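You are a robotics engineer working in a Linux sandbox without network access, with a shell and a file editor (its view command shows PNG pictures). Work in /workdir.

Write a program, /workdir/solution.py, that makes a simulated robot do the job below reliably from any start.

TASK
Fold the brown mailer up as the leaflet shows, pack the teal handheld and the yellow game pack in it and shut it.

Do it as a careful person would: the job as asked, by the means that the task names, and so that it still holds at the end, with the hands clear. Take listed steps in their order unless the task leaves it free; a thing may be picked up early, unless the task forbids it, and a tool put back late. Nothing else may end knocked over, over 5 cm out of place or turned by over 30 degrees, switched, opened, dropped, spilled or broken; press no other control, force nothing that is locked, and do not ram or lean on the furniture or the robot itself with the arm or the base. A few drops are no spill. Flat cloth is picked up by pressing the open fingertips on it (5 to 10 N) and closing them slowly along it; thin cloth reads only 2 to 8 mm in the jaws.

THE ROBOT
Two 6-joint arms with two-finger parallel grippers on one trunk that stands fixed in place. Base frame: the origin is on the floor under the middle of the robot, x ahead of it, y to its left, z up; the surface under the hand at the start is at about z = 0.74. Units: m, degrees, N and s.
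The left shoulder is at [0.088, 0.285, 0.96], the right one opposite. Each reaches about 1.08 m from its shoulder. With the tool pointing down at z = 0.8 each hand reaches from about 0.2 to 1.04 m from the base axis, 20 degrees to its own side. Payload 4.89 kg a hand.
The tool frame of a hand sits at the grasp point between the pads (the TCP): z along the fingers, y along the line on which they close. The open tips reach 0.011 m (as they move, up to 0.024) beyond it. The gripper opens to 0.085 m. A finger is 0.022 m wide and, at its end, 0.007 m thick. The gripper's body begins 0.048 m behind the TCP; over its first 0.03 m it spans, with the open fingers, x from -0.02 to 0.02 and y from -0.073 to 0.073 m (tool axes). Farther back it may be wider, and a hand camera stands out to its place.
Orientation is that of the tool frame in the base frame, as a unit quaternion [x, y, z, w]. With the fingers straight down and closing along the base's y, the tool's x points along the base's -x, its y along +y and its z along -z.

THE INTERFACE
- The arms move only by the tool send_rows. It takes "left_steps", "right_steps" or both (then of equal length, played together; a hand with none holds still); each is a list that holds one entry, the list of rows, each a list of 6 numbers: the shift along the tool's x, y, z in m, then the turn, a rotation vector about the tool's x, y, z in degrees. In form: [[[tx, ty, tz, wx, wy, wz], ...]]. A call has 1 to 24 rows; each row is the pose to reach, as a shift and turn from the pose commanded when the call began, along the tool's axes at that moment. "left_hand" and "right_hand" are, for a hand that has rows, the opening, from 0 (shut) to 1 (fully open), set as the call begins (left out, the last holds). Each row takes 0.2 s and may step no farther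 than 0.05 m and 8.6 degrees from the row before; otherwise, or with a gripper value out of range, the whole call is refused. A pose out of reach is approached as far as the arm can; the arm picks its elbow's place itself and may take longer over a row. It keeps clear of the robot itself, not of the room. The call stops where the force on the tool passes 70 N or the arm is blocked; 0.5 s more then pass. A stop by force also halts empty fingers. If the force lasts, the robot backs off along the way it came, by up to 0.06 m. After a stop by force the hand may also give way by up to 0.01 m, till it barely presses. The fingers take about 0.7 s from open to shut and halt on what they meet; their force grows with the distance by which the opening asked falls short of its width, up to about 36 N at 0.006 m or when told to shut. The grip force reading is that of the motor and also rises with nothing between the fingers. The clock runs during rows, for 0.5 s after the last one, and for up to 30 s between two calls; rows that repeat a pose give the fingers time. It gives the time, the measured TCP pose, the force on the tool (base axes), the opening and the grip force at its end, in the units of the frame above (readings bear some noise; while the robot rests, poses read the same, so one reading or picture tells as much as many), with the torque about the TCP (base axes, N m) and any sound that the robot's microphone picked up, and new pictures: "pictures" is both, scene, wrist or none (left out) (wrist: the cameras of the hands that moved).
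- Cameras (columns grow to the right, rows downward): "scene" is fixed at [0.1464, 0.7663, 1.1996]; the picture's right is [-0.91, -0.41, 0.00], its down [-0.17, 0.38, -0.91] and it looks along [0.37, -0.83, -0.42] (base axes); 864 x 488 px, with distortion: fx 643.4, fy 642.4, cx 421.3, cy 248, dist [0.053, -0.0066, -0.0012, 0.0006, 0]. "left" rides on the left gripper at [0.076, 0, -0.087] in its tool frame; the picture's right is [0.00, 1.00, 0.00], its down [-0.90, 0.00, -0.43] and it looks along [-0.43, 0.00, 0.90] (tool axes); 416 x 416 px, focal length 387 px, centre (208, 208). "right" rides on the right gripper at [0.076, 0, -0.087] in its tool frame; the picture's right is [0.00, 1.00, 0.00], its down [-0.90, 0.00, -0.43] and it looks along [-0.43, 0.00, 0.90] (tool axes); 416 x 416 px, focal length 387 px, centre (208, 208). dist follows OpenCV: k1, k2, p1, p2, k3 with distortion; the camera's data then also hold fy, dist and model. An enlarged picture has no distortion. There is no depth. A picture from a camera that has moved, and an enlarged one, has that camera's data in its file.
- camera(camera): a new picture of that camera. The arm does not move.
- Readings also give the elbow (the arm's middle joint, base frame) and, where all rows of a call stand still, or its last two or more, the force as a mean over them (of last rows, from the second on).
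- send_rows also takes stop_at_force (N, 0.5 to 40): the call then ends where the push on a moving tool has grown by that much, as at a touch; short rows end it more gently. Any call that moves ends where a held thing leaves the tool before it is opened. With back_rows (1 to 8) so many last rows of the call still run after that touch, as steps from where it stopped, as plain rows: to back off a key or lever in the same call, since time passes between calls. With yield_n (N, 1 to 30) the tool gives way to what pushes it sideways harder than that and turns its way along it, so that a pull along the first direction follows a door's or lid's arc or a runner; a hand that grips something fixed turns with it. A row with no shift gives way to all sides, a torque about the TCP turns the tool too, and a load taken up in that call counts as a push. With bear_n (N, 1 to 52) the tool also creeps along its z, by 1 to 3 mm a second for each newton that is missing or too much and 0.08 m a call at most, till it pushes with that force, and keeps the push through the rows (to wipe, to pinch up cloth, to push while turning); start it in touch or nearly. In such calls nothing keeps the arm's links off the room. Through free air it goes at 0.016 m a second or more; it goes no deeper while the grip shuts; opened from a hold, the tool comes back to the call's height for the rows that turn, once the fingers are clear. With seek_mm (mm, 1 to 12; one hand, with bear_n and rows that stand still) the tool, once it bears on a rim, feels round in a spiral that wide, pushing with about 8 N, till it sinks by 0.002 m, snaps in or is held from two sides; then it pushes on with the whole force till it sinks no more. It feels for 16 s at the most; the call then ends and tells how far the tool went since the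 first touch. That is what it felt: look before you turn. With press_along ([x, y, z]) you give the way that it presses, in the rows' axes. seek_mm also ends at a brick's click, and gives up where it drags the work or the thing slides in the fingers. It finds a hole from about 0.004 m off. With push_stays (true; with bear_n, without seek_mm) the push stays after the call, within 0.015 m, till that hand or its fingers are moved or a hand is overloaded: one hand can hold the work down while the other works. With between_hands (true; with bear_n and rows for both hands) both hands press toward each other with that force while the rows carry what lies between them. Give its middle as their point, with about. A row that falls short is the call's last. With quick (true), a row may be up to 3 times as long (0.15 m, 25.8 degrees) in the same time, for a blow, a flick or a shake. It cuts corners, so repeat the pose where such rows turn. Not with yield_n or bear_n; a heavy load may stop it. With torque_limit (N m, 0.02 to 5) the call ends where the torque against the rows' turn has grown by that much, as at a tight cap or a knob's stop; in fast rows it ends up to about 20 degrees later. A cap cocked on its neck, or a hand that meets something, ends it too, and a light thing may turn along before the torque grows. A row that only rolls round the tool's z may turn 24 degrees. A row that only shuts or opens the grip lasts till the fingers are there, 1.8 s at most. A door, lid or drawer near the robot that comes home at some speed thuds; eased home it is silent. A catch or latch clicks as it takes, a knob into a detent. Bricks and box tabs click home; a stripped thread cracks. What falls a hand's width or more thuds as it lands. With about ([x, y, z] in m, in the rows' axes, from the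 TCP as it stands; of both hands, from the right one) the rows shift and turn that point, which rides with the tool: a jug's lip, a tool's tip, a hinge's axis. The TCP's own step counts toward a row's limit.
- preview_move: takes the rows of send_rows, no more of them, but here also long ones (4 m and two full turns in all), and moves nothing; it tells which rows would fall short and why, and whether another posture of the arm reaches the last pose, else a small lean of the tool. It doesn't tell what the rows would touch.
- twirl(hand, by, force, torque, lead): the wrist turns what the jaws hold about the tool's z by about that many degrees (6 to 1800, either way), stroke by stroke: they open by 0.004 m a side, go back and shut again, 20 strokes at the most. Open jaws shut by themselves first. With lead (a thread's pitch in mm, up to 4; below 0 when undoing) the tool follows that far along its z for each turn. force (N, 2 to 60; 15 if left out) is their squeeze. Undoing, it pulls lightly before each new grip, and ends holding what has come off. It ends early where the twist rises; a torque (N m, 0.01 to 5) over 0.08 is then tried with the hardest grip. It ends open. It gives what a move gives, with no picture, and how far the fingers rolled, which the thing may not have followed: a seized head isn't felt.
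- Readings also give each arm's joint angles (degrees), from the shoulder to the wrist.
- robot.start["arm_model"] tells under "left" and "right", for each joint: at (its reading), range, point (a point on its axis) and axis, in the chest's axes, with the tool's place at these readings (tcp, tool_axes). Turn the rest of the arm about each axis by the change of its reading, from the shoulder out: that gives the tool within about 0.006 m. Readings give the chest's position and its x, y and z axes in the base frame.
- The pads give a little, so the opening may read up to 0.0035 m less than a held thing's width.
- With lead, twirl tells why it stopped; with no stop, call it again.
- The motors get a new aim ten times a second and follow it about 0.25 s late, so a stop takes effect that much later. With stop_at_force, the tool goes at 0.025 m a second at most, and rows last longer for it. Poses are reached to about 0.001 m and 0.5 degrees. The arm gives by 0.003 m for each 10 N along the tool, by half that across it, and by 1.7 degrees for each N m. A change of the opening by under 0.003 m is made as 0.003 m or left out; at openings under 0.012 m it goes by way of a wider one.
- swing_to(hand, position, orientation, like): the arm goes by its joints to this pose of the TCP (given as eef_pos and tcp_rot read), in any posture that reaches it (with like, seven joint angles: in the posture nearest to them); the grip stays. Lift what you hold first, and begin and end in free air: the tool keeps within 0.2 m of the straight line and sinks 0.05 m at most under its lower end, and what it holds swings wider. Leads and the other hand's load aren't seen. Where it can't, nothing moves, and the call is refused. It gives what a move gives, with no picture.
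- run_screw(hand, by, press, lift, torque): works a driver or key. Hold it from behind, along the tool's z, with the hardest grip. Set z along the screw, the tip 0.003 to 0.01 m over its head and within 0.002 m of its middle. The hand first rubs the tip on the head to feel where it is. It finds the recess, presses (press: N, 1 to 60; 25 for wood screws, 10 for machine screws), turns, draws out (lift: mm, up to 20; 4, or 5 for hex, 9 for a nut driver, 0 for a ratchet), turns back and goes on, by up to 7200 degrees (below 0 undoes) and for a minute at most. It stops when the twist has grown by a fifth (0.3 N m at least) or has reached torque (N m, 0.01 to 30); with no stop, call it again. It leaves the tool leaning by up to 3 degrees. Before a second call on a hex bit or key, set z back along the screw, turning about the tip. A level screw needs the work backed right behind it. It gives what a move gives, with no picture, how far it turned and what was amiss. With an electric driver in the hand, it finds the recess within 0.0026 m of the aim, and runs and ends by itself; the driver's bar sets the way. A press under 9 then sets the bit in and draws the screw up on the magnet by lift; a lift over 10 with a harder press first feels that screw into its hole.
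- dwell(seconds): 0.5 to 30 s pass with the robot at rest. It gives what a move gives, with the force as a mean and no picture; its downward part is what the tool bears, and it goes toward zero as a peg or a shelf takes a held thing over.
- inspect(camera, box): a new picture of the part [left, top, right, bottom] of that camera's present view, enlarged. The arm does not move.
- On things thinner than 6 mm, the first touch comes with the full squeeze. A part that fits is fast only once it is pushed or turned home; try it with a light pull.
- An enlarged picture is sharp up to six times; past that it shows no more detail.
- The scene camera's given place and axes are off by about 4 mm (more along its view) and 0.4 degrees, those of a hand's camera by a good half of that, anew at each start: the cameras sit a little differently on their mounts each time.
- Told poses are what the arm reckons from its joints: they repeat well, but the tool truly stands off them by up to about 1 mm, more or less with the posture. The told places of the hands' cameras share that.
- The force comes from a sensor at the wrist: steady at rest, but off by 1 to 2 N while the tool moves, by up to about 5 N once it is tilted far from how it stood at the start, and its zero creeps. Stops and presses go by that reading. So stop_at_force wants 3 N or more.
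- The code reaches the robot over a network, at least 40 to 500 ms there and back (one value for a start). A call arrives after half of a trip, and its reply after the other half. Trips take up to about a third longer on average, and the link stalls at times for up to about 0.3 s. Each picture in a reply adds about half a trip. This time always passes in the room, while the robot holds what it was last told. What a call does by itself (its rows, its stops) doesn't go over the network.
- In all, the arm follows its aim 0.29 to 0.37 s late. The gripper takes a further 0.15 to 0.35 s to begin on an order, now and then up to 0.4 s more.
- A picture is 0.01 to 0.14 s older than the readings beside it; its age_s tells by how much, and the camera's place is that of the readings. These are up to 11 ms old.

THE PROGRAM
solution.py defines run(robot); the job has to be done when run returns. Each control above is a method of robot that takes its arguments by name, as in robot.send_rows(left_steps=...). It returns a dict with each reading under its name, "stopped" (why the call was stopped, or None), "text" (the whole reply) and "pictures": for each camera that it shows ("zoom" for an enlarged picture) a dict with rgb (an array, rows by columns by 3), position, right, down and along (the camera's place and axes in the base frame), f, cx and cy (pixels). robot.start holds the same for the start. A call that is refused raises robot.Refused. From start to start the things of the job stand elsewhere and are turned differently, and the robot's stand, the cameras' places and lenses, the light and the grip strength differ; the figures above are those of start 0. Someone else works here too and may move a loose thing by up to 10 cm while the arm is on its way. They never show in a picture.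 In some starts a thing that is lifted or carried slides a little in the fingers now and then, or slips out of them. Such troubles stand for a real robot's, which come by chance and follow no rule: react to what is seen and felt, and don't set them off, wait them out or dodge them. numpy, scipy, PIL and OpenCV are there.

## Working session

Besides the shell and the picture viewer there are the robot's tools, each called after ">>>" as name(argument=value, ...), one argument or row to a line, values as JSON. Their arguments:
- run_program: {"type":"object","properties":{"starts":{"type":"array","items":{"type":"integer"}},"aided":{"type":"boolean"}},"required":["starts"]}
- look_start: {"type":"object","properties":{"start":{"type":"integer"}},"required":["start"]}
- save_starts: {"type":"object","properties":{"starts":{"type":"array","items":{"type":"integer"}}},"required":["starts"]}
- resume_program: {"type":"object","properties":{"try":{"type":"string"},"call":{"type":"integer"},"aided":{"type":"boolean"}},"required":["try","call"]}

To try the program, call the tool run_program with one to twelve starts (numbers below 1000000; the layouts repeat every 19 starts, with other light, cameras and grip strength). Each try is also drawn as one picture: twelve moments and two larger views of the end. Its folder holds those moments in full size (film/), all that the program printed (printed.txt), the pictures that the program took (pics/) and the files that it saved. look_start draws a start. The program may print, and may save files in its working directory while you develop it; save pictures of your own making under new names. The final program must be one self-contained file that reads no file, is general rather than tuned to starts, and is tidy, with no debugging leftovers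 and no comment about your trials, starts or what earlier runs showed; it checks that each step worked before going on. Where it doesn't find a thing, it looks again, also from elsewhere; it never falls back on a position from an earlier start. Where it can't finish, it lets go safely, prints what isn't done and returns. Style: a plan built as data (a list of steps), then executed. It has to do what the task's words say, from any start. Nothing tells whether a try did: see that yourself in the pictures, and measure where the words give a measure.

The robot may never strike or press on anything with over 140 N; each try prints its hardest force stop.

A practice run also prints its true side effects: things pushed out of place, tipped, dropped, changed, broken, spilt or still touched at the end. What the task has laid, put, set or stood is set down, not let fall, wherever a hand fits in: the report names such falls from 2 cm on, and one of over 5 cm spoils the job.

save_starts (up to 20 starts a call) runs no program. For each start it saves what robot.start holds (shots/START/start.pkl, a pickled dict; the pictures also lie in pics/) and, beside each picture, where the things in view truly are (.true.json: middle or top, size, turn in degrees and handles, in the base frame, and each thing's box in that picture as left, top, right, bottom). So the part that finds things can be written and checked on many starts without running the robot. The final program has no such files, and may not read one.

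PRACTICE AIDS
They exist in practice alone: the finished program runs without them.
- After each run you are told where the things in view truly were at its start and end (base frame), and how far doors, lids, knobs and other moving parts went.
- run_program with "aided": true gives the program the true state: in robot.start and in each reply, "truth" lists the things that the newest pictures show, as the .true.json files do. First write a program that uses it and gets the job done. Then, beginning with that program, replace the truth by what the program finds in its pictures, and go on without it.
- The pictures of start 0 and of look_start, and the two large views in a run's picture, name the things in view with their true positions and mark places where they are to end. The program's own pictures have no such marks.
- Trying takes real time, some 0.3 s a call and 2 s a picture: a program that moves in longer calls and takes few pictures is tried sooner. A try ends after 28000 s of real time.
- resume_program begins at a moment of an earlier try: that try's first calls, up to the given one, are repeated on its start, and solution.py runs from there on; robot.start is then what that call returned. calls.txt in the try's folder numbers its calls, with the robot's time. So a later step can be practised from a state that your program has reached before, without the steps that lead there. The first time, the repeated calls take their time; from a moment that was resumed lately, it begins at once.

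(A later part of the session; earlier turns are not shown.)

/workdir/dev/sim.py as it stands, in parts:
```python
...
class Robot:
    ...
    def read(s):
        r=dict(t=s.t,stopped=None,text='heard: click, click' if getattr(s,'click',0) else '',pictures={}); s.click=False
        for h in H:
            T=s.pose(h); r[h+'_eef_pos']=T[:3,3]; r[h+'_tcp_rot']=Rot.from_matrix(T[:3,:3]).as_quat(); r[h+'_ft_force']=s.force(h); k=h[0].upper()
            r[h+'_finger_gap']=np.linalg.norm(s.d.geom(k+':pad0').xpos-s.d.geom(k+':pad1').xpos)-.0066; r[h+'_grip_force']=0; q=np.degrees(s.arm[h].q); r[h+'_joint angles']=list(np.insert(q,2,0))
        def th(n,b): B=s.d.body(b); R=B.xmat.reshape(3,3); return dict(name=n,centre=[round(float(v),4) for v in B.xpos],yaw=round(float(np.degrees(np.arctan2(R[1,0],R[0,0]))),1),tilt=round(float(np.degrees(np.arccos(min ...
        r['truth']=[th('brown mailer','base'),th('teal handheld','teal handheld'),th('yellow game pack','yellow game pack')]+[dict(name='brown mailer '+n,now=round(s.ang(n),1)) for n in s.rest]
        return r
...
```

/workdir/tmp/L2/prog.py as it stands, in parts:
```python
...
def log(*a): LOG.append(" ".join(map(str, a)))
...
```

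```bash
cd /workdir && ls runs | tail -30; for r in 060_start33 060_start34; do echo "=== $r"; grep -n -A32 "== lift the right side" runs/$r/log.txt | head -75 | cut -c1-190; done
```

```text
050_start4
051_start4
052_start0
052_start17
052_start2
053_start2
054_start21
054_start22
054_start27
054_start28
054_start31
054_start36
055_start0
056_start20
056_start21
056_start24
056_start25
056_start26
056_start27
056_start29
056_start30
057_start21
058_start21
059_start21
060_start32
060_start33
060_start34
060_start35
060_start37
060_start40
=== 060_start33
137:== lift the right side's edge
138-  #122 265s l 1 tip [4.7 0.6 6.2] F [-1.   0.7 11.3] g0.0 other -1
139-  #123 267s l 5 tip [ 49.8   1.3 128.8] F [ 0.   0.  -0.1] g0.0 other -0
140-  #124 268s l 2 tip [ 72.2   1.5 129.6] F [-0.2  0.1 -0.1] g0.0 other -0
141-  look 27 r x1 moved 0.3 err (1.0 0.0 -0.2) lid=-25/-25 flap=9/9 back=85/86 front=91/79
142-  #126 271s l 7 tip [27.9  0.4  8.1] F [0.5 0.4 0.5] g0.0 other -0
143-  #127 273s l 6 tip [27.7  0.3  5.9] F [ 3.7 -6.7 39.6] g0.0 other -1
144-  look 28 r x1 moved 0.6 err (0.8 -0.3 -0.1) lid=-25/-25 flap=9/9 back=85/86 front=91/79
145-  #129 276s r 8 tip [230.9  -0.4  89.9] F [-0.9 -0.3  0.2] g0.0 other 39
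146-  #130 277s r 3 tip [229.8  -0.5  10.6] F [-0.3 -0.   0.2] g0.0 other 40
147-  #131 278s r 3 tip [227.7  -0.6   4.1] F [-0.2 -0.   0.3] g0.0 other 40
148-  #132 281s r 11 tip [227.6  -0.6   0.2] F [ 0.6 -2.9  5.4] g0.0 other 39
149-  #133 284s r 8 tip [222.9  -0.3   2.4] F [2.7 0.1 4.6] g0.0 other 39
150-  #134 286s r 6 tip [222.7  -0.4   1.8] F [ 1.2 -1.   9.7] g0.0 other 39
151-  #135 291s r 24 tip [191.5  -0.4  50.8] F [-0.2  0.3 -0.2] g0.0 other 39
152-  #136 292s r 3 tip [223.3  -0.1 130.4] F [-0.7 -0.2 -0.5] g0.0 other 39
153-  #137 295s r 8 tip [ 303. -147. 1037.] F [ 0.8 -0.3 -0.5] g85.3 other 39
154-  look 29 r x1 moved 0.3 err (0.1 -0.3 -0.1) lid=-25/-25 flap=8/9 back=85/86 front=91/79 ri=-1/-0
155-==> FAILED @406,-30,-90 
156-  #139 296s l 1 tip [27.5  0.9  6.4] F [-1.6  1.4  9.3] g0.0 other -0
157-  #140 298s l 5 tip [ 72.4   1.  130.2] F [-0.1 -0.4 -0.1] g0.0 other -0
158-  #141 300s l 6 tip [ 302.   85. 1019.] F [ 0.4 -0.2  0. ] g85.3 other -1
159:== lift the right side's edge
160-  look 30 r x1 moved 0.3 err (0.2 -0.1 -0.2) lid=-25/-25 flap=8/9 back=85/86 front=91/79 ri=-1/-0
161-  #143 302s l 6 tip [ 71.7   1.3 147. ] F [ 0.1 -0.   0.9] g0.0 other -0
162-  look 31 r x1 moved 0.2 err (0.3 -0.3 -0.2) lid=-25/-25 flap=8/9 back=85/86 front=91/79
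163-  #145 305s l 8 tip [28.1 -0.3  9.8] F [0.4 0.1 0.5] g0.0 other -0
164-  #146 307s l 6 tip [28.  -0.3  6. ] F [ 3.4 -7.5 39.7] g0.0 other -0
165-  look 32 r x1 moved 0.2 err (0.2 -0.4 -0.1) lid=-25/-25 flap=8/9 back=85/86 front=91/79
166-  #148 310s r 8 tip [228.6  -0.1  89.5] F [-0.8 -0.1  0. ] g0.0 other 40
167-  #149 311s r 3 tip [229.8  -0.5  10.5] F [-0.3  0.1  0.3] g0.0 other 40
168-  #150 313s r 3 tip [227.9  -0.2   4.1] F [-0.4 -0.2  0. ] g0.0 other 40
169-  #151 316s r 11 tip [227.9   0.3   0.1] F [-0.3 -0.1  5. ] g0.0 other 39
170-  #152 318s r 8 tip [223.1  -0.1   2.7] F [ 2.4 -1.7  5. ] g0.0 other 40
171-  #153 320s r 6 tip [222.6   0.    1.5] F [ 1.3 -0.9 10. ] g0.0 other 39
172-  #154 326s r 24 tip [191.6  -0.2  50.2] F [ 0.  -0.1  0. ] g0.0 other 40
173-  #155 327s r 3 tip [224.   -0.4 130.1] F [-0.5 -0.2 -0.5] g0.0 other 39
174-  #156 329s r 8 tip [ 303. -146. 1037.] F [ 1.   0.2 -0.7] g84.8 other 39
175-  look 33 r x1 moved 0.6 err (0.6 0.6 -0.2) lid=-25/-25 flap=8/9 back=86/86 front=91/79 ri=-1/0
176-==> FAILED @407,-30,-90 
177-  #158 331s l 1 tip [27.8  0.3  6.5] F [1.2 0.8 9.5] g0.0 other -1
178-  #159 333s l 5 tip [ 72.2   1.7 130.3] F [0.3 0.6 0.3] g0.0 other -0
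179-  #160 334s l 6 tip [ 303.   86. 1019.] F [0.3 0.8 0.1] g85.3 other -1
180:== lift the right side's edge
181-  look 34 r x1 moved 0.3 err (0.7 0.8 -0.3) lid=-25/-25 flap=9/9 back=85/86 front=91/79 ri=-1/0
182-  #162 337s l 6 tip [ 72.2   1.5 147.6] F [0.2 0.3 0.8] g0.0 other -0
183-  look 35 r x1 moved 0.0 err (0.7 0.8 -0.3) lid=-25/-25 flap=8/9 back=85/86 front=91/79
184-  #164 340s l 8 tip [27.7 -0.9  9.4] F [0.7 0.6 0.1] g0.0 other -0
185-  #165 342s l 6 tip [27.6 -0.7  5.9] F [ 3.8 -6.9 38.8] g0.0 other -0
186-  look 36 r x1 moved 0.3 err (0.5 0.6 -0.2) lid=-25/-25 flap=7/9 back=86/86 front=91/79
187-  #167 344s r 8 tip [230.3  -0.9  89.5] F [-1.1 -0.5  0. ] g0.0 other 39
188-  #168 346s r 3 tip [230.    0.2  10.6] F [-0.8  0.2  0.1] g0.0 other 40
189-  #169 347s r 3 tip [227.8   0.2   4.3] F [-0.3 -0.1  0.2] g0.0 other 39
190-  #170 350s r 11 tip [227.7   0.6   0.3] F [-0.3  0.4  5.1] g0.0 other 39
191-  #171 352s r 8 tip [223.1   0.5   2.4] F [ 3.2 -1.5  6. ] g0.0 other 39
192-  #172 354s r 6 tip [223.2   0.6   1.7] F [ 4.1 -1.1  9.9] g0.0 other 39
193-  #173 360s r 24 tip [191.1  -0.1  50.7] F [-0.2 -0.5 -0.8] g0.0 other 39
194-  #174 361s r 3 tip [223.8  -0.3 129.8] F [-0.6 -0.4 -0.7] g0.0 other 39
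195-  #175 364s r 8 tip [ 302. -147. 1036.] F [ 1.  -0.2 -0.2] g85.3 other 39
196-  look 37 r x1 moved 0.6 err (-0.0 0.5 -0.3) lid=-26/-25 flap=8/9 back=86/86 front=91/79 ri=-1/0
197-==> FAILED @407,-31,-90 
198-  #177 365s l 1 tip [27.6 -0.2  6.4] F [-1.7  0.3 10.9] g0.0 other -0
199-  #178 367s l 5 tip [ 72.4   1.1 130. ] F [-0.2  0.5 -0.2] g0.0 other -1
200-  #179 369s l 6 tip [ 304.   86. 1018.] F [0.8 0.1 0.3] g84.8 other -0
201:== lift the right side's edge
202-  look 38 r x1 moved 0.4 err (-0.0 0.8 -0.4) lid=-25/-25 flap=9/9 back=85/86 front=91/79 ri=-1/0
203-  #181 371s l 6 tip [ 72.2   2.5 147.6] F [1.1 0.2 0.6] g0.0 other -0
204-  look 39 r x1 moved 0.2 err (0.1 0.7 -0.4) lid=-25/-25 flap=7/9 back=85/86 front=91/79
205-  #183 374s l 8 tip [27.7 -0.2  9.4] F [0.6 0.9 1. ] g0.0 other -0
206-  #184 376s l 6 tip [27.7 -0.1  6. ] F [ 4.2 -7.  41.6] g0.0 other -0
207-  look 40 r x1 moved 0.6 err (0.1 0.2 -0.3) lid=-25/-25 flap=9/9 back=85/86 front=91/79
208-  #186 378s r 8 tip [230.2   0.1  90.2] F [-0.5 -0.4  0.4] g0.0 other 41
209-  #187 380s r 4 tip [230.1  -0.1   9.8] F [-0.6  0.1  0.3] g0.0 other 42
210-  #188 382s r 3 tip [227.8   0.3   3.9] F [-0.3 -0.   0.3] g0.0 other 42
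211-  #189 384s r 11 tip [227.7  -0.5   0.3] F [ 0.4 -2.4  5.8] g0.0 other 41
=== 060_start34
159:== lift the right side's edge
160-  #142 294s l 1 tip [3.7 1.3 6.5] F [-1.6  0.1 11. ] g0.0 other 0
161-  #143 296s l 5 tip [ 49.1   2.2 129.5] F [0.2 0.2 0.1] g0.0 other 0
162-  #144 297s l 2 tip [ 72.2   1.5 129.6] F [0.1 0.3 0.9] g0.0 other 0
163-  look 30 r x1 moved 0.5 err (1.5 1.0 -0.4) lid=-24/-25 flap=10/10 back=85/86 front=85/82
164-  #146 300s l 7 tip [28.  -0.3  8.3] F [ 0.7 -0.1  0.8] g0.0 other 0
165-  #147 302s l 6 tip [27.8 -0.2  5.9] F [ 4.3 -6.1 39.1] g0.0 other 0
166-  look 31 r x1 moved 0.5 err (1.1 0.9 -0.3) lid=-24/-25 flap=9/10 back=85/86 front=85/82
167-  #149 304s r 8 tip [228.9  -0.3  89.5] F [-0.4 -0.3  0.8] g0.0 other 40
168-  #150 306s r 3 tip [229.7  -0.5  10. ] F [ 0.1 -0.4  0.9] g0.0 other 40
169-  #151 307s r 3 tip [228.1   0.1   4.5] F [ 0.1 -0.3  1.1] g0.0 other 39
170-  #152 310s r 11 tip [227.5  -0.5   0.3] F [-1.8 -1.2  5.9] g0.0 other 39
171-  #153 312s r 8 tip [223.3  -0.    2.6] F [3.3 0.9 6.2] g0.0 other 39
172-  #154 314s r 6 tip [223.2   0.1   1.8] F [ 4.  -0.1 10.4] g0.0 other 39
173-  #155 320s r 24 tip [191.1  -0.2  50.7] F [ 0.5 -0.3  0. ] g0.0 other 39
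174-  #156 321s r 3 tip [223.9   0.3 130.2] F [-0.5 -0.2  0.3] g0.0 other 39
175-  #157 324s r 8 tip [ 302. -148. 1037.] F [-1.2  0.2  0.3] g85.3 other 39
176-  look 32 r x1 moved 0.8 err (0.9 0.7 -0.3) lid=-24/-25 flap=9/10 back=85/86 front=85/82 ri=-1/0
177-==> FAILED @406,-32,-89 
178-  #159 325s l 1 tip [27.6  0.3  6.3] F [-1.1  0.6  8.6] g0.0 other 0
179-  #160 327s l 5 tip [ 72.    2.4 130. ] F [0.2 0.3 0.8] g0.0 other 0
180-  #161 329s l 6 tip [ 303.   84. 1019.] F [0.7 0.3 0.5] g85.3 other 0
181:== lift the right side's edge
182-  look 33 r x1 moved 0.3 err (1.0 0.9 -0.4) lid=-24/-25 flap=9/10 back=85/86 front=85/82 ri=-1/0
183-  #163 331s l 6 tip [ 72.2   1.9 147.7] F [0.4 0.3 1.3] g0.0 other 1
184-  look 34 r x1 moved 0.3 err (0.9 0.6 -0.4) lid=-24/-25 flap=10/10 back=85/86 front=85/82
185-  #165 334s l 8 tip [28.6  0.5  8.9] F [ 0.8 -0.3  1.4] g0.0 other 1
186-  #166 336s l 6 tip [28.7  0.5  6. ] F [ 4.5 -6.7 39.3] g0.0 other 1
187-  look 35 r x1 moved 0.4 err (0.7 0.7 -0.4) lid=-24/-25 flap=10/10 back=85/86 front=85/82
188-  #168 338s r 8 tip [228.7   0.7  89.5] F [ 0.2 -0.2  0.8] g0.0 other 39
189-  #169 340s r 3 tip [230.   -1.   10.2] F [0.1 0.3 0.3] g0.0 other 39
190-  #170 342s r 3 tip [227.8  -0.8   4.5] F [ 0.2 -0.3  1. ] g0.0 other 39
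191-  #171 345s r 11 tip [227.8  -0.8   0.3] F [0.2 0.2 5.7] g0.0 other 39
192-  #172 347s r 8 tip [223.4  -0.5   2.8] F [3.1 0.1 4.4] g0.0 other 39
193-  #173 349s r 6 tip [223.3  -0.6   1.9] F [ 4.  -0.7 10.1] g0.0 other 39
194-  #174 354s r 24 tip [191.9  -1.   50.4] F [0.6 0.1 0.2] g0.0 other 39
195-  #175 357s r 3 tip [224.5  -0.4 129.9] F [ 0.4 -0.3  0.2] g0.0 other 40
196-  #176 359s r 8 tip [ 302. -149. 1037.] F [-1.1  0.2  0. ] g85.3 other 38
197-  look 36 r x1 moved 0.5 err (1.0 0.4 -0.4) lid=-24/-25 flap=9/10 back=85/86 front=85/82 ri=-1/0
198-==> FAILED @406,-33,-89 
199-  #178 360s l 1 tip [28.4  1.   6.4] F [-0.9 -0.5 11.1] g0.0 other 0
200-  #179 362s l 5 tip [ 72.3   2.  130.1] F [0.7 0.1 0.7] g0.0 other 0
201-  #180 364s l 6 tip [ 302.   83. 1018.] F [0.5 0.1 1. ] g84.8 other 0
202:== lift the right side's edge
203-  look 37 r x1 moved 0.4 err (1.3 0.4 -0.4) lid=-24/-25 flap=8/10 back=85/86 front=85/82 ri=-1/0
204-  #182 367s l 6 tip [ 72.    1.9 147.4] F [0.4 0.1 0.9] g0.0 other 0
205-  look 38 r x1 moved 0.3 err (1.4 0.4 -0.5) lid=-24/-25 flap=9/10 back=85/86 front=85/82
206-  #184 370s l 8 tip [27.6  0.9  9.6] F [0.3 0.  1.2] g0.0 other 1
207-  #185 372s l 6 tip [27.3  0.9  6.1] F [ 4.8 -6.8 39. ] g0.0 other 0
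208-  look 39 r x1 moved 0.4 err (1.2 0.4 -0.4) lid=-24/-25 flap=9/10 back=85/86 front=85/82
209-  #187 374s r 8 tip [228.6   1.7  90.1] F [ 0.1 -0.3  0.4] g0.0 other 39
210-  #188 376s r 4 tip [229.3  -0.   10.7] F [-0.  -0.5  0.5] g0.0 other 39
211-  #189 377s r 3 tip [227.3  -0.4   3.9] F [ 0.2 -0.1  0.9] g0.0 other 38
212-  #190 380s r 11 tip [227.5  -0.4   0.4] F [ 0.1 -0.   5.3] g0.0 other 39
213-  #191 382s r 8 tip [222.8   0.1   2.6] F [3.4 0.3 5.5] g0.0 other 38
214-  #192 384s r 6 tip [222.5  -0.2   2.1] F [ 2.9 -3.2 11.5] g0.0 other 38
215-  #193 390s r 24 tip [191.2  -0.2  50.9] F [0.6 0.1 0. ] g0.0 other 38
216-  #194 391s r 3 tip [224.   -0.6 130.3] F [ 0.1  0.1 -0.1] g0.0 other 40
217-  #195 394s r 8 tip [ 303. -148. 1037.] F [-1.4 -0.2 -0.2] g85.3 other 41
218-  look 40 r x1 moved 0.7 err (0.7 0.2 0.5) lid=-24/-25 flap=10/10 back=85/86 front=85/82 ri=-1/0
219-==> FAILED @407,-33,-89 
220-  #197 395s l 1 tip [27.3  1.7  6.6] F [-0.9 -0.5 11. ] g0.0 other 0
221-  #198 397s l 5 tip [ 72.6   2.1 129.2] F [ 0.5 -0.3  0.9] g0.0 other 0
222-  #199 399s l 6 tip [ 303.   83. 1018.] F [0.3 0.1 0.9] g85.3 other 0
223:== lift the right side's edge
224-  look 41 r x1 moved 0.2 err (0.8 0.2 0.4) lid=-24/-25 flap=10/10 back=85/86 front=85/82 ri=-1/0
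225-  #201 401s l 6 tip [ 73.1   1.8 147.5] F [0.5 0.  1.2] g0.0 other 0
226-  look 42 r x1 moved 0.2 err (0.9 0.3 0.4) lid=-25/-25 flap=10/10 back=85/86 front=85/82
227-  #203 404s l 8 tip [28.   0.1  9.7] F [ 0.9 -0.1  0.5] g0.0 other 0
228-  #204 406s l 6 tip [27.8  0.2  6.1] F [ 4.  -7.2 39. ] g0.0 other 0
229-  look 43 r x1 moved 0.5 err (0.8 -0.1 0.5) lid=-24/-25 flap=10/10 back=85/86 front=85/82
230-  #206 408s r 8 tip [230.4  -0.4  90. ] F [-0.  -0.2  0.6] g0.0 other 39
231-  #207 410s r 3 tip [229.2   0.   10. ] F [ 0.4 -0.   0.3] g0.0 other 39
232-  #208 411s r 3 tip [226.9   0.5   3.8] F [0.3 0.2 0.6] g0.0 other 39
233-  #209 414s r 11 tip [227.2   0.9   0.2] F [ 0.8 -0.3  8.9] g0.0 other 39
```

```bash
cd /workdir && cat runs/060_start40/printed.txt | cut -c1-200 | head -40; grep -n -A40 "== bring the mailer" runs/060_start40/log.txt | head -70 | cut -c1-190
```

```text
#50 101s lift the lid's edge FAILED @509,-119,131 (0.4 1.7 -0.0) lid=-0/-0 
Trying to lift the lid's edge: stopped in row 11 (right hand): the force on the tool passed its limit at 70 N (the readings are from after the stop); the commanded pose is now the measured one
#103 232s bring the mailer square befo FAILED @568,-43,-95 (-0.0 1.2 0.0) back=49/47 
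Trying to bring the mailer square before the robot: the mailer has not come along
#151 345s bring the mailer square befo FAILED @565,-32,-92 (0.3 1.2 0.5) back=48/48 
Trying to bring the mailer square before the robot: the mailer has not come along
#173 395s bring the mailer square befo FAILED @574,-33,-91 (0.3 1.5 0.5) back=51/48 
Trying to bring the mailer square before the robot: the mailer has not come along
#195 445s bring the mailer square befo FAILED @576,-39,-93 (-0.1 1.8 -0.2) back=50/48 
Trying to bring the mailer square before the robot: the mailer has not come along
Not done: bring the mailer square before the robot; lift the front wall; fold the back wall up; fold the front wall up; fold the right back ear in; fold the right front ear in; set the walls upright; 
88:== bring the mailer square before the robot
89-  #89 192s r 20 tip [  0.3 203.1 175. ] F [-0.4 -0.3  1. ] g85.3 other 41
90-  #90 194s r 6 tip [ -0.  134.2 167.8] F [ 0.1 -0.   0.5] g85.3 other 40
91-  #91 197s r 5 tip [  0.5 133.1 153.7] F [ 0.2 -2.6  0.4] g2.8 other 40
92-  #92 200s r 8 tip [  0.5  27.1 171.6] F [ 1.1  3.8 -8.2] g2.8 other 40
93-  #93 204s r 0 tip [  0.5  27.  171.6] F [ 1.1  3.8 -8.4] g2.8 other 41
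94-  #94 206s r 8 tip [  0.6 140.1 151.9] F [ 0.5 -5.4 -6.5] g3.1 other 40
95-  #95 208s l 1 tip [ -1.9 -28.2   4.5] F [ 0.6 -0.7 14.8] g0.0 other -4
96-  #96 210s l 5 tip [ 60.7 -23.3 116.2] F [0.9 0.1 0.2] g0.0 other 2
97-  #97 213s l 14 tip [ 407.   -2. 1012.] F [0.  0.3 0. ] g85.3 other 2
98-  #98 219s r 24 tip [ 581. -168.  895.] F [-1.2 -3.4  6.2] g3.1 other 0
99-  #99 223s r 12 tip [615. -31. 895.] F [ 1.1 -3.4  4.7] g3.1 other -0
100-  #100 227s r 4 tip [  0.3 143.8 162.6] F [0.  0.3 0.4] g70.4 other 0
101-  #101 229s r 6 tip [149.8 142.1 213.4] F [0.1 0.1 0.7] g70.4 other 0
102-  #102 232s r 8 tip [ 366. -146. 1036.] F [ 1.  -0.2 -1.1] g85.3 other 0
103-  look 18 r x1 moved 108.8 err (-0.0 1.2 0.0) lid=28/31 flap=1/-7 back=49/47 front=0/1
104-==> FAILED @568,-43,-95 
105-  #104 234s l 4 tip [ 465.   73. 1036.] F [-0.3  0.2  0. ] g85.3 other -1
106-  #105 236s r 4 tip [ 465. -159. 1037.] F [-0.2 -0.7 -0.3] g85.3 other 0
107:== bring the mailer square before the robot
108-  look 19 r x1 moved 0.6 err (0.5 1.3 0.0) lid=30/31 flap=-4/-7 back=47/47 front=0/1
109-  #107 240s l 9 tip [ 60.7 -23.8 140. ] F [ 0.9 -1.3  0.3] g0.0 other -0
110-  look 20 r x1 moved 0.1 err (0.5 1.3 -0.0) lid=30/31 flap=-6/-7 back=48/47 front=0/1
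111-  #109 243s l 8 tip [ -1.  -28.9   9.1] F [ 1.1 -1.  -0.1] g0.0 other -0
112-  #110 245s l 6 tip [ -1.1 -28.8   4.2] F [  2.4 -11.   41.7] g0.0 other 0
113-  look 21 r x1 moved 0.5 err (0.6 0.9 -0.0) lid=27/31 flap=6/-7 back=49/47 front=0/1
114-  #112 247s l 1 tip [ -1.1 -28.8   4.3] F [ 1.2 -4.3 12.8] g0.0 other -0
115-  #113 249s l 5 tip [ 60.4 -23.5 118.1] F [ 0.6 -0.8  0.1] g0.0 other -0
116-  #114 252s l 9 tip [ 466.   73. 1015.] F [-0.1  0.3  0.1] g85.3 other 0
117-  #115 255s l 8 tip [200.9  90.6 148. ] F [ 0.2 -0.5  0.5] g85.3 other -0
118-  #116 259s l 15 tip [  0.1   0.7 137.7] F [-0.   0.1  0.4] g85.3 other -0
119-  #118 265s l 23 tip [ -0.1   0.2 138.3] F [ 0.2 -0.1  0.2] g85.3 other -0
120-  #120 268s l 1 tip [ 0.1  0.  99.3] F [0.5 0.1 0.2] g68.5 other 0
121-  #121 272s l 3 tip [ 0.6 -0.3  8.3] F [0.3 0.1 0.4] g68.5 other 0
122-  #122 275s l 5 tip [0.4 0.4 4.8] F [0.2 0.3 0.4] g52.1 other 0
123-  #123 276s l 2 tip [ 0.5  0.2 28.6] F [ 0.1 -0.2 -0.6] g52.1 other 0
124-  #124 277s l 1 tip [ 0.   0.  28.4] F [ 0.3 -0.1  0.1] g52.1 other 0
125-  #125 280s l 1 tip [0.3 0.1 5. ] F [0.2 0.  0.6] g52.1 other 0 stopped in row 1 (left hand): the force on the tool changed by as much as was asked; the commanded pose now lies on the ro
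126-  #126 282s l 4 tip [0.4 0.  6.4] F [ 0.3 -0.1  0.5] g58.9 other 0
127-  #127 284s l 4 tip [ 0.2  0.4 81.9] F [0.4 0.  0.1] g58.9 other 0
128-  #128 289s l 23 tip [  0.3   0.  137.8] F [-0.2 -0.   0.1] g85.3 other 0
129-  #130 296s l 23 tip [  0.4   0.7 138. ] F [ 0.   0.3 -0.1] g85.3 other -0
130-  #132 300s l 15 tip [ 465.   72. 1037.] F [-0.2  0.5 -0.1] g85.3 other -0
131-  #133 303s l 9 tip [ 60.5 -23.1 139. ] F [ 1.4 -1.2 -0.1] g0.0 other -0
132-  look 26 r x1 moved 0.1 err (0.6 0.9 -0.0) lid=27/31 flap=3/-7 back=49/47 front=0/1
133-  #135 306s l 8 tip [  0.  -28.7   9.7] F [ 0.8 -0.6  0.3] g0.0 other -0
134-  #136 309s l 6 tip [  0.2 -28.5   4.1] F [ 2.5 -9.9 38.8] g0.0 other -0
135-  look 27 r x1 moved 0.5 err (0.4 0.5 -0.1) lid=26/31 flap=9/-7 back=50/47 front=0/1
136-  #138 314s r 12 tip [ -0.2 123.6 218.4] F [ 0.1  0.  -0.2] g85.3 other 39
137-  #139 315s r 3 tip [ -0.1 134.  168.5] F [-0.1 -0.5  0.5] g85.3 other 39
138-  #140 318s r 5 tip [ -0.1 133.4 153.4] F [-0.7 -2.9  0.4] g2.8 other 39
139-  #141 321s r 8 tip [ -0.2  26.8 172.6] F [-1.6  3.9 -6.8] g2.8 other 39
140-  #142 325s r 0 tip [ -0.1  26.7 172.6] F [-1.3  3.8 -6.7] g2.8 other 39
141-  #143 328s r 8 tip [  0.1 141.6 150.5] F [-0.3 -3.9 -2.9] g2.8 other 38
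142-  #144 329s l 1 tip [  0.1 -27.7   4.3] F [ 0.1 -0.9 11.9] g0.0 other -2
143-  #145 331s l 5 tip [ 60.8 -23.  118.5] F [ 0.6 -1.3 -0.2] g0.0 other 0
144-  #146 333s l 9 tip [ 465.   73. 1016.] F [0.2 0.7 0.1] g85.3 other 1
145-  #147 336s r 10 tip [614. -30. 894.] F [ 1.7 -2.1  4.9] g3.1 other 0
146-  #148 340s r 4 tip [  0.5 143.1 163. ] F [-0.2  0.5  0.6] g70.7 other -0
147-  #149 343s r 6 tip [149.7 141.8 213.4] F [-0.9  0.2  0.3] g70.7 other 0
--
153:== bring the mailer square before the robot
154-  look 29 r x1 moved 0.7 err (0.6 0.7 0.5) lid=30/33 flap=3/-5 back=49/48 front=0/1
155-  #155 353s l 9 tip [ 59.5 -23.3 139.6] F [ 0.7 -1.1  0.5] g0.0 other -0
156-  look 30 r x1 moved 0.1 err (0.6 0.7 0.4) lid=30/33 flap=-0/-5 back=49/48 front=0/1
157-  #157 356s l 8 tip [ -0.4 -27.6   9.5] F [ 1.2 -0.9  0.3] g0.0 other -0
158-  #158 359s l 6 tip [ -0.2 -27.7   4.4] F [ 2.5 -9.2 39.6] g0.0 other -0
159-  look 31 r x1 moved 0.4 err (0.9 0.8 0.4) lid=32/33 flap=-7/-5 back=49/48 front=0/1
160-  #160 364s r 13 tip [  0.6 125.1 217.5] F [ 0.1 -0.2  0.2] g85.3 other 40
161-  #161 365s r 3 tip [ -0.9 134.5 168.3] F [-0.5 -0.9  0.9] g85.3 other 40
```

```bash
cd /workdir && ls runs/060_start40 runs/060_start40/film; cat dev/off.py; cat dev/mont.py; sed -n 1,88p runs/060_start40/log.txt | cut -c1-170 | tail -55
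```

```text
runs/060_start40:
calls.txt
film
film.png
log.txt
pics
printed.txt
shots.pkl
solution.py
states.pkl

runs/060_start40/film:
00_0s.png
01_22s.png
02_46s.png
03_64s.png
04_89s.png
05_114s.png
06_147s.png
07_192s.png
08_245s.png
09_289s.png
10_364s.png
11_450s.png
"""Offline replay helpers."""
import sys,pickle,glob,time; sys.path.insert(0,'/workdir/dev')
exec(''.join(open(f).read()+'\n' for f in sorted(glob.glob('/workdir/src/*.py'))))
np.set_printoptions(precision=2,suppress=True,linewidth=200)
def shots(run):
    S=pickle.load(open(glob.glob(f'/workdir/runs/{run}/shots.pkl')[0],'rb'))
    for s in S: s['picture']['rgb']=cv2.imdecode(np.frombuffer(s['picture']['rgb'],np.uint8),1)
    return S
def overlay(view,things,scale=1):
    im=np.ascontiguousarray((np.clip(cv2.resize(view.rgb,None,fx=scale,fy=scale,interpolation=cv2.INTER_CUBIC),0,1)*255).astype(np.uint8)[:,:,::-1])
    h=cv2.resize(view.hidden,None,fx=scale,fy=scale,interpolation=cv2.INTER_NEAREST)>0; im[h]=im[h]*.7+np.array([60,0,60])
    for th,st in things:
        if not st: continue
        so=th.solids(st); sm=view.outline(so); mf=view.misfit(th,so,sm); c=np.vstack(so)[sm[:,:2].astype(int)]; px=view.project(c[:,0]*(1-sm[:,2:])+c[:,1]*sm[:,2:])
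        for p,m in zip(px,mf): cv2.circle(im,tuple(int(v) for v in ((p+.5)*scale-.5)*4),5,(0,200,0) if abs(m)<.7 else (0,0,255) if m>0 else (255,0,0),-1,shift=2)
    return im
def err(st,t,per=360): return 'none' if not st else '%5.1f %5.1f %5.1f'%(st['x']-t['centre'][0]*1e3,st['y']-t['centre'][1]*1e3,wrap(st['yaw']-t['yaw'],per))
def sheet(ims,cols,out='/workdir/tmp/v.png'):
    h=max(i.shape[0] for i in ims); w=max(i.shape[1] for i in ims); ims=[np.pad(i,((0,h-i.shape[0]),(0,w-i.shape[1]),(0,0))) for i in ims]; ims+=[ims[0]*0]*(-len(ims)%cols)
    cv2.imwrite(out,np.vstack([np.hstack(ims[i:i+cols]) for i in range(0,len(ims),cols)]))
import sys
from PIL import Image, ImageDraw
out=sys.argv[1]; cols=int(sys.argv[2]); w=int(sys.argv[3]); fs=sys.argv[4:]
ims=[Image.open(f).convert('RGB') for f in fs]
ims=[i.resize((w,int(i.size[1]*w/i.size[0])),Image.LANCZOS) for i in ims]
h=max(i.size[1] for i in ims)
W=Image.new('RGB',(w*cols,h*((len(ims)+cols-1)//cols)))
for j,i in enumerate(ims):
    ImageDraw.Draw(i).text((3,3),fs[j].split('/')[-1],fill=(255,0,0))
    W.paste(i,((j%cols)*w,(j//cols)*h))
W.save(out)
  #40 83s l 14 tip [ 61.  -22.6 139.1] F [1.3 0.  0.4] g0.0 other -0
  look 11 r x1 moved 1.1 err (0.4 2.1 -0.0) lid=-0/-0 flap=0/-0 back=-1/-0 front=0/0
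  #42 86s l 8 tip [ -0.2 -27.5   8.9] F [ 1.1 -0.1  0.5] g0.0 other -0
  #43 89s l 6 tip [ -0.2 -27.7   4.1] F [ 7.9  1.3 40.5] g0.0 other -0
  look 12 r x1 moved 0.4 err (0.4 1.7 -0.0) lid=-0/-0 flap=0/-0 back=-1/-0 front=0/0
  #45 preview right hand would fall short: row 2 (row 2: the arm would meet the robot's body; short by 0.065 m and 0.0 degrees; another posture of the arm reaches t
  #46 preview every row is in reach
  #47 95s r 15 tip [ -0.6 289.5  92.6] F [-0.1  0.4  1. ] g0.0 other 40
  #48 96s r 3 tip [  1.1 288.9  13.8] F [0.4 0.  0.2] g0.0 other 41
  #49 98s r 3 tip [  1.  286.9   7.4] F [-0.4  0.7  1. ] g0.0 other 40
  #50 101s r 11 tip [  2.4 286.6   3.4] F [ 0.6 -0.3  0.7] g0.0 other 4 stopped in row 11 (right hand): the force on the tool passed its limit at 70 N (the readings are f
==> FAILED @509,-119,131 
  #51 103s r 1 tip [  2.2 287.    8.1] F [-0.6  0.2  0. ] g0.0 other 4
  #52 105s r 3 tip [  2.2 287.    8. ] F [-0.8  0.4  0.2] g20.1 other 5
  #53 preview every row is in reach
  #54 107s r 4 tip [ 19.6 286.5  76.1] F [-0.2  0.6  0.2] g20.1 other 4
  #55 preview every row is in reach
  #56 110s r 5 tip [199.  286.3  76.9] F [-0.3  0.1  0.1] g20.1 other 4
  #57 114s r 15 tip [ 405. -235. 1037.] F [ 0.4 -1.  -0.3] g85.3 other 5
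  #58 116s l 1 tip [ -1.  -27.5  15.2] F [0.6 0.1 0.2] g0.0 other -0
  #59 118s l 5 tip [ 62.6 -22.6 133. ] F [0.4 0.2 0.5] g0.0 other -0
  #60 121s l 14 tip [ 402.    0. 1027.] F [-0.1  0.2  0.1] g85.3 other -1
== lift the lid's edge
  look 13 r x1 moved 0.2 err (0.4 1.5 -0.0) lid=-0/-0 flap=0/0 back=-1/0 front=0/0
  #62 126s l 14 tip [ 61.  -22.5 140.2] F [ 0.9 -0.1  0.6] g0.0 other -0
  look 14 r x1 moved 0.2 err (0.6 1.5 -0.0) lid=-1/-0 flap=0/0 back=-1/0 front=0/0
  #64 129s l 8 tip [ -0.9 -27.9   8.8] F [1.2 0.3 0.2] g0.0 other -0
  #65 131s l 6 tip [ -0.9 -28.1   4.2] F [ 7.6  1.1 40.5] g0.0 other -0
  look 15 r x1 moved 0.6 err (0.7 2.0 -0.1) lid=1/-0 flap=0/0 back=-1/0 front=0/0
  #67 preview right hand would fall short: row 2 (row 2: the arm would meet the robot's body; short by 0.063 m and 0.0 degrees; another posture of the arm reaches t
  #68 preview every row is in reach
  #69 138s r 15 tip [  1.4 288.4  92.1] F [-0.3 -0.1  0.8] g0.0 other 40
  #70 140s r 3 tip [  0.  289.3  13.2] F [-0.8  0.3  0.9] g0.0 other 41
  #71 141s r 3 tip [  0.6 287.4   7. ] F [ 0.1 -0.   0.6] g0.0 other 41
  #72 144s r 11 tip [  0.7 287.9   3.1] F [-1.5  0.5  7.7] g0.0 other 40
  #73 147s r 9 tip [  0.3 284.1   3.7] F [0.1 5.9 1. ] g0.0 other 40
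  #74 150s r 6 tip [  0.  284.1   3.1] F [-0.7  9.3  8.7] g0.0 other 40
  #75 155s r 20 tip [ -0.4 244.5 106.7] F [-0.7  7.2  3.6] g0.0 other 40
  #76 156s r 3 tip [ -0.2 283.8 133.3] F [-0.9  0.1 -0.3] g0.0 other 40
  #77 preview every row is in reach
  #78 159s r 6 tip [200.6 283.2 133.1] F [-0.7  0.3  0.4] g0.0 other 40
  #79 163s r 15 tip [ 406. -235. 1036.] F [ 0.4 -1.  -1. ] g84.9 other 40
  look 16 r x1 moved 0.5 err (0.7 1.5 -0.1) lid=12/12 flap=0/1 back=-1/-0 front=0/0
==>  @510,-119,131 
== raise the back wall
  #81 168s r 16 tip [120.4 245.9 100.1] F [-0.8  1.1  1.6] g0.0 other 41
  #82 169s r 3 tip [105.1 244.5  12.5] F [-0.1 -0.1  1.8] g0.0 other 41
  #83 171s r 4 tip [ 73.6 244.1  11.3] F [0.7 0.6 1.4] g0.0 other 40
  #84 175s r 14 tip [ 72.3  56.2 170.5] F [0.5 1.4 1.7] g0.0 other 41
  #85 179s r 0 tip [ 72.3  56.3 170.6] F [-0.2  1.3  2. ] g0.0 other 40
  #86 182s r 12 tip [199.4 149.4 171.7] F [-0.6 -0.1  0.3] g0.0 other 40
  #87 186s r 15 tip [ 405. -235. 1037.] F [ 1.3 -0.5 -0.2] g85.3 other 40
  look 17 r x1 moved 0.7 err (1.3 1.5 -0.1) lid=17/16 flap=1/1 back=35/35 front=0/0
==>  @510,-119,131 
== bring the mailer square before the robot
```

```bash
cd /workdir && python3 dev/mont.py tmp/v.png 2 800 runs/060_start40/film/0{0,7,8}_*.png runs/060_start40/film/11_*.png; grep -n -A22 "== bring the mailer" runs/056_start21/log.txt | cut -c1-170 | head -30; for r in runs/05[46]_* runs/060_* runs/052_*; do echo -n "$r: "; grep -A20 "== bring the mailer" $r/log.txt | grep -m1 -B0 "moved" ; done
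```

```text
121:== bring the mailer square before the robot
122-  #114 217s r 20 tip [ -0.2 202.8 174.5] F [ 0.7 -0.5 -0.3] g85.3 other 40
123-  #115 219s r 6 tip [ -0.2 134.4 168.6] F [-0.3 -0.1  0. ] g85.3 other 41
124-  #116 222s r 5 tip [ -0.  133.5 154.2] F [-0.5 -2.6 -0.2] g2.9 other 40
125-  #117 224s r 8 tip [ -0.2  27.1 173.1] F [ 1.8  4.  -9.9] g2.9 other 41
126-  #118 228s r 0 tip [ -0.2  26.9 173.1] F [  1.8   3.9 -10.1] g2.9 other 42
127-  #119 231s r 8 tip [ -0.4 140.7 152.4] F [-0.  -5.8 -7.8] g2.9 other 40
128-  #120 232s l 1 tip [ -0.7 -27.8   4.6] F [-1.2 -1.2 15.2] g0.0 other -5
129-  #121 234s l 5 tip [ 60.9 -22.2 116.6] F [-0.3 -0.5  0.2] g0.0 other 1
130-  #122 237s l 14 tip [ 412.   -2. 1014.] F [ 0.5 -0.7  0.1] g85.3 other 1
131-  #123 243s r 24 tip [ 563. -212.  894.] F [-0.3 -1.2  3. ] g2.9 other 0
132-  #124 246s r 12 tip [ 584. -100.  896.] F [ 2.  -0.5  4.8] g2.9 other 0
133-  #125 250s r 4 tip [ -0.3 142.4 167.3] F [-0.1  0.5 -0.4] g70.5 other 0
134-  #126 252s r 6 tip [150.2 142.1 214.6] F [-0.6  0.1 -0.1] g70.5 other 0
135-  #127 255s r 8 tip [ 336. -216. 1036.] F [-0.3  0.3 -0.7] g85.3 other 0
136-  look 20 r x1 moved 26.9 err (1.6 1.2 0.1) lid=20/16 flap=1/9 back=45/47 front=0/1
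137-  #129 257s r 2 tip [ 363. -214. 1037.] F [ 0.1  0.8 -0.4] g85.3 other 0
138-  look 21 r x1 moved 0.4 err (1.9 1.2 0.1) lid=15/16 flap=8/9 back=48/47 front=0/1
139-==>  @467,-99,-90 
140-== lift the front wall
141-  #131 260s l 10 tip [ 43.2  47.1 136.6] F [0.5 1.2 0.7] g0.0 other -0
142-  look 22 r x1 moved 0.1 err (1.9 1.1 0.1) lid=14/16 flap=8/9 back=48/47 front=0/1
143-  #133 263s l 8 tip [-23.   42.4   8.9] F [1.  1.5 0.4] g0.0 other -0
runs/054_start21: runs/054_start22:   look 20 r x1 moved 10.9 err (3.0 1.3 0.4) lid=13/14 flap=12/10 back=47/46 front=0/0
runs/054_start27: runs/054_start28:   look 11 l x1 moved 3.1 err (1.3 -0.2 -0.3) lid=13/15 flap=6/10 back=46/45 front=0/0
runs/054_start31:   look 13 l x1 moved 14.7 err (0.9 -1.4 -0.4) lid=17/16 flap=2/9 back=46/47 front=0/1
runs/054_start36:   look 13 r x1 moved 1.1 err (1.1 -1.3 -0.2) lid=14/16 flap=9/10 back=45/44 front=0/0
runs/056_start20:   look 11 r x1 moved 12.9 err (0.0 -1.2 0.4) lid=17/15 flap=4/9 back=45/46 front=0/1
runs/056_start21:   look 20 r x1 moved 26.9 err (1.6 1.2 0.1) lid=20/16 flap=1/9 back=45/47 front=0/1
runs/056_start24:   look 11 r x1 moved 10.8 err (1.8 0.2 0.0) lid=17/14 flap=3/10 back=44/46 front=0/1
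runs/056_start25:   look 11 l x1 moved 15.0 err (-1.3 1.1 -0.1) lid=17/15 flap=2/10 back=46/47 front=0/1
runs/056_start26:   look 11 r x1 moved 6.1 err (-0.3 0.4 -0.5) lid=19/16 flap=6/9 back=44/46 front=0/0
runs/056_start27:   look 11 l x1 moved 12.1 err (-0.1 1.0 0.5) lid=19/15 flap=0/8 back=45/46 front=0/1
runs/056_start29:   look 11 l x1 moved 13.0 err (-0.3 -0.4 0.1) lid=18/15 flap=5/9 back=44/46 front=0/0
runs/056_start30:   look 13 r x1 moved 0.5 err (0.1 -1.0 -0.3) lid=13/14 flap=4/1 back=36/35 front=0/0
runs/060_start32:   look 13 r x1 moved 1.0 err (-0.0 -0.2 0.1) lid=16/15 flap=5/10 back=44/44 front=0/0
runs/060_start33:   look 11 r x1 moved 4.4 err (0.7 0.1 -0.3) lid=17/15 flap=1/9 back=45/46 front=0/0
runs/060_start34:   look 14 l x1 moved 4.3 err (1.0 0.2 -0.6) lid=20/15 flap=0/10 back=43/45 front=0/0
runs/060_start35:   look 17 r x1 moved 16.0 err (-1.1 -0.2 -0.0) lid=20/16 flap=3/9 back=45/46 front=0/1
runs/060_start37:   look 11 l x1 moved 4.5 err (2.1 -0.2 -0.4) lid=15/14 flap=6/11 back=43/44 front=0/0
runs/060_start40:   look 18 r x1 moved 108.8 err (-0.0 1.2 0.0) lid=28/31 flap=1/-7 back=49/47 front=0/1
runs/052_start0:   look 11 r x1 moved 12.1 err (-0.9 0.1 -0.4) lid=12/15 flap=13/9 back=46/46 front=0/1
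runs/052_start17:   look 11 r x1 moved 2.6 err (1.5 -1.6 0.4) lid=14/15 flap=8/10 back=44/44 front=0/0
runs/052_start2: 
```

View /workdir/tmp/v.png

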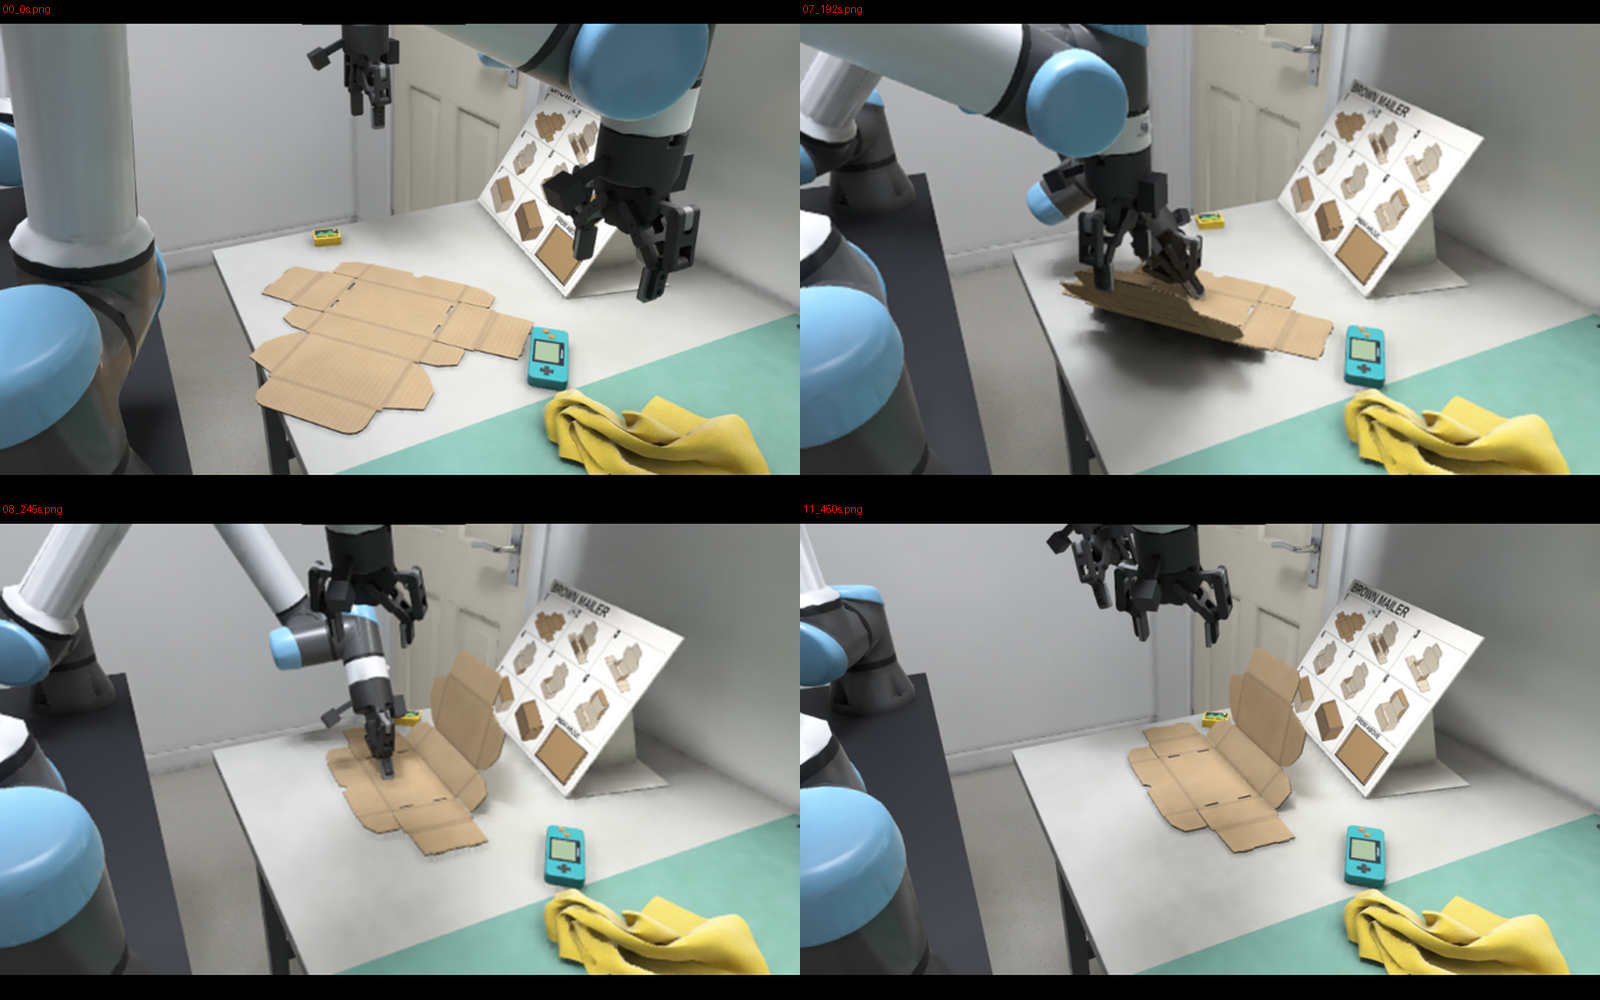

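```bash
cd /workdir && cat > dev/lifts.py <<'E'
import sys,re,glob
for run in sys.argv[1:]:
  for d in sorted(glob.glob(f'/workdir/runs/{run}*')):
    L=open(d+'/log.txt').read().split('\n'); step=None
    for i,l in enumerate(L):
        if l.startswith('== '): step=l[3:]
        if step and step.startswith('lift') and re.search(r' [lr] 11 tip',l) and 'g0.0' in l and abs(float(re.findall(r'[-\d.]+',l.split('tip')[1])[2]))<8:
            def rd(l):
                m=re.findall(r'[-\d.]+',l.split('tip')[1].split('g')[0]) if 'tip' in l else [0]*6; return [float(x) for x in m[:6]]
            res=next(x for x in L[i:] if x.startswith('==>'))
            print(d[-11:],step[9:19].ljust(10),l.split()[2],' | '.join('z%4.1f h%4.1f Fz%5.1f'%(r[2],(r[3]**2+r[4]**2)**.5,r[5]) for r in map(rd,L[i:i+3])),'FAIL' if 'FAILED' in res else '')
E
python3 dev/lifts.py 060
```

```text
060_start32 lid's edge r z-0.2 h 0.6 Fz  4.0 | z 0.6 h 5.3 Fz  0.4 | z-0.1 h 4.1 Fz  4.2 
060_start32 front wall r z-0.0 h 2.8 Fz  6.2 | z 0.4 h 4.9 Fz  0.1 | z 0.1 h 6.1 Fz  5.8 
060_start32 right side r z-0.0 h 0.7 Fz  5.4 | z 0.8 h 7.2 Fz  0.7 | z 0.3 h 9.1 Fz  9.4 
060_start32 left side' l z 0.8 h 2.3 Fz  9.5 | z 1.9 h 5.7 Fz -0.1 | z 1.1 h 5.8 Fz  3.6 
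060_start33 lid's edge r z-0.0 h 1.3 Fz  6.6 | z 1.8 h 1.5 Fz  2.0 | z 0.2 h 2.0 Fz  4.6 
060_start33 front wall r z 0.3 h 2.2 Fz  5.7 | z 1.5 h 5.3 Fz -0.1 | z 0.3 h 5.3 Fz  4.8 
060_start33 right side r z 0.2 h 3.0 Fz  5.4 | z 2.4 h 2.7 Fz  4.6 | z 1.8 h 1.6 Fz  9.7 FAIL
060_start33 right side r z 0.1 h 0.3 Fz  5.0 | z 2.7 h 2.9 Fz  5.0 | z 1.5 h 1.6 Fz 10.0 FAIL
060_start33 right side r z 0.3 h 0.5 Fz  5.1 | z 2.4 h 3.5 Fz  6.0 | z 1.7 h 4.2 Fz  9.9 FAIL
060_start33 right side r z 0.3 h 2.4 Fz  5.8 | z 2.3 h 3.1 Fz  5.2 | z 1.6 h 1.9 Fz  9.7 FAIL
060_start34 lid's edge l z 0.9 h 3.2 Fz  7.3 | z 1.4 h 2.5 Fz  0.5 | z 0.7 h 4.2 Fz  3.3 
060_start34 front wall r z 0.2 h 3.1 Fz  6.1 | z 0.6 h 7.3 Fz  0.2 | z 0.4 h 8.2 Fz  6.4 
060_start34 right side r z 0.3 h 2.2 Fz  5.9 | z 2.6 h 3.4 Fz  6.2 | z 1.8 h 4.0 Fz 10.4 FAIL
060_start34 right side r z 0.3 h 0.3 Fz  5.7 | z 2.8 h 3.1 Fz  4.4 | z 1.9 h 4.1 Fz 10.1 FAIL
060_start34 right side r z 0.4 h 0.1 Fz  5.3 | z 2.6 h 3.4 Fz  5.5 | z 2.1 h 4.3 Fz 11.5 FAIL
060_start34 right side r z 0.2 h 0.9 Fz  8.9 | z 2.7 h 3.2 Fz  5.1 | z 2.2 h 1.6 Fz 10.2 FAIL
060_start35 lid's edge r z 0.2 h 1.0 Fz  4.1 | z 2.2 h 2.8 Fz  4.5 | z 1.4 h 2.5 Fz  8.1 FAIL
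060_start35 lid's edge r z-0.1 h 0.5 Fz  3.5 | z 0.1 h 6.7 Fz  1.1 | z 0.1 h 6.7 Fz  5.2 
060_start35 front wall r z 0.1 h 1.6 Fz  4.9 | z 0.9 h 0.7 Fz  0.6 | z 0.3 h 3.0 Fz  5.3 
060_start35 right side r z 0.1 h 2.5 Fz  5.9 | z 2.3 h 2.4 Fz  3.8 | z 1.2 h 1.6 Fz  6.2 
060_start35 left side' l z 0.1 h 1.4 Fz  5.4 | z 0.9 h 5.4 Fz  0.2 | z 0.1 h 7.3 Fz  5.2 
060_start37 lid's edge l z 0.1 h 2.3 Fz  4.0 | z-0.0 h 1.2 Fz  1.7 | z-0.1 h 0.9 Fz  6.0 
060_start37 front wall r z 0.8 h 1.8 Fz  8.0 | z 1.0 h 7.0 Fz  0.8 | z 0.7 h 7.9 Fz  6.9 
060_start37 right side r z 0.5 h 3.4 Fz  8.4 | z 1.5 h 8.1 Fz -0.3 | z 0.6 h 8.2 Fz  6.6 
060_start37 left side' l z-0.0 h 1.2 Fz  4.8 | z 0.5 h 6.9 Fz  0.5 | z 0.1 h 6.7 Fz  8.9 
060_start40 lid's edge r z 3.4 h 0.7 Fz  0.7 | z 0.0 h 0.0 Fz  0.0 | z 8.1 h 0.6 Fz  0.0 FAIL
060_start40 lid's edge r z 3.1 h 1.6 Fz  7.7 | z 3.7 h 5.9 Fz  1.0 | z 3.1 h 9.3 Fz  8.7 
```

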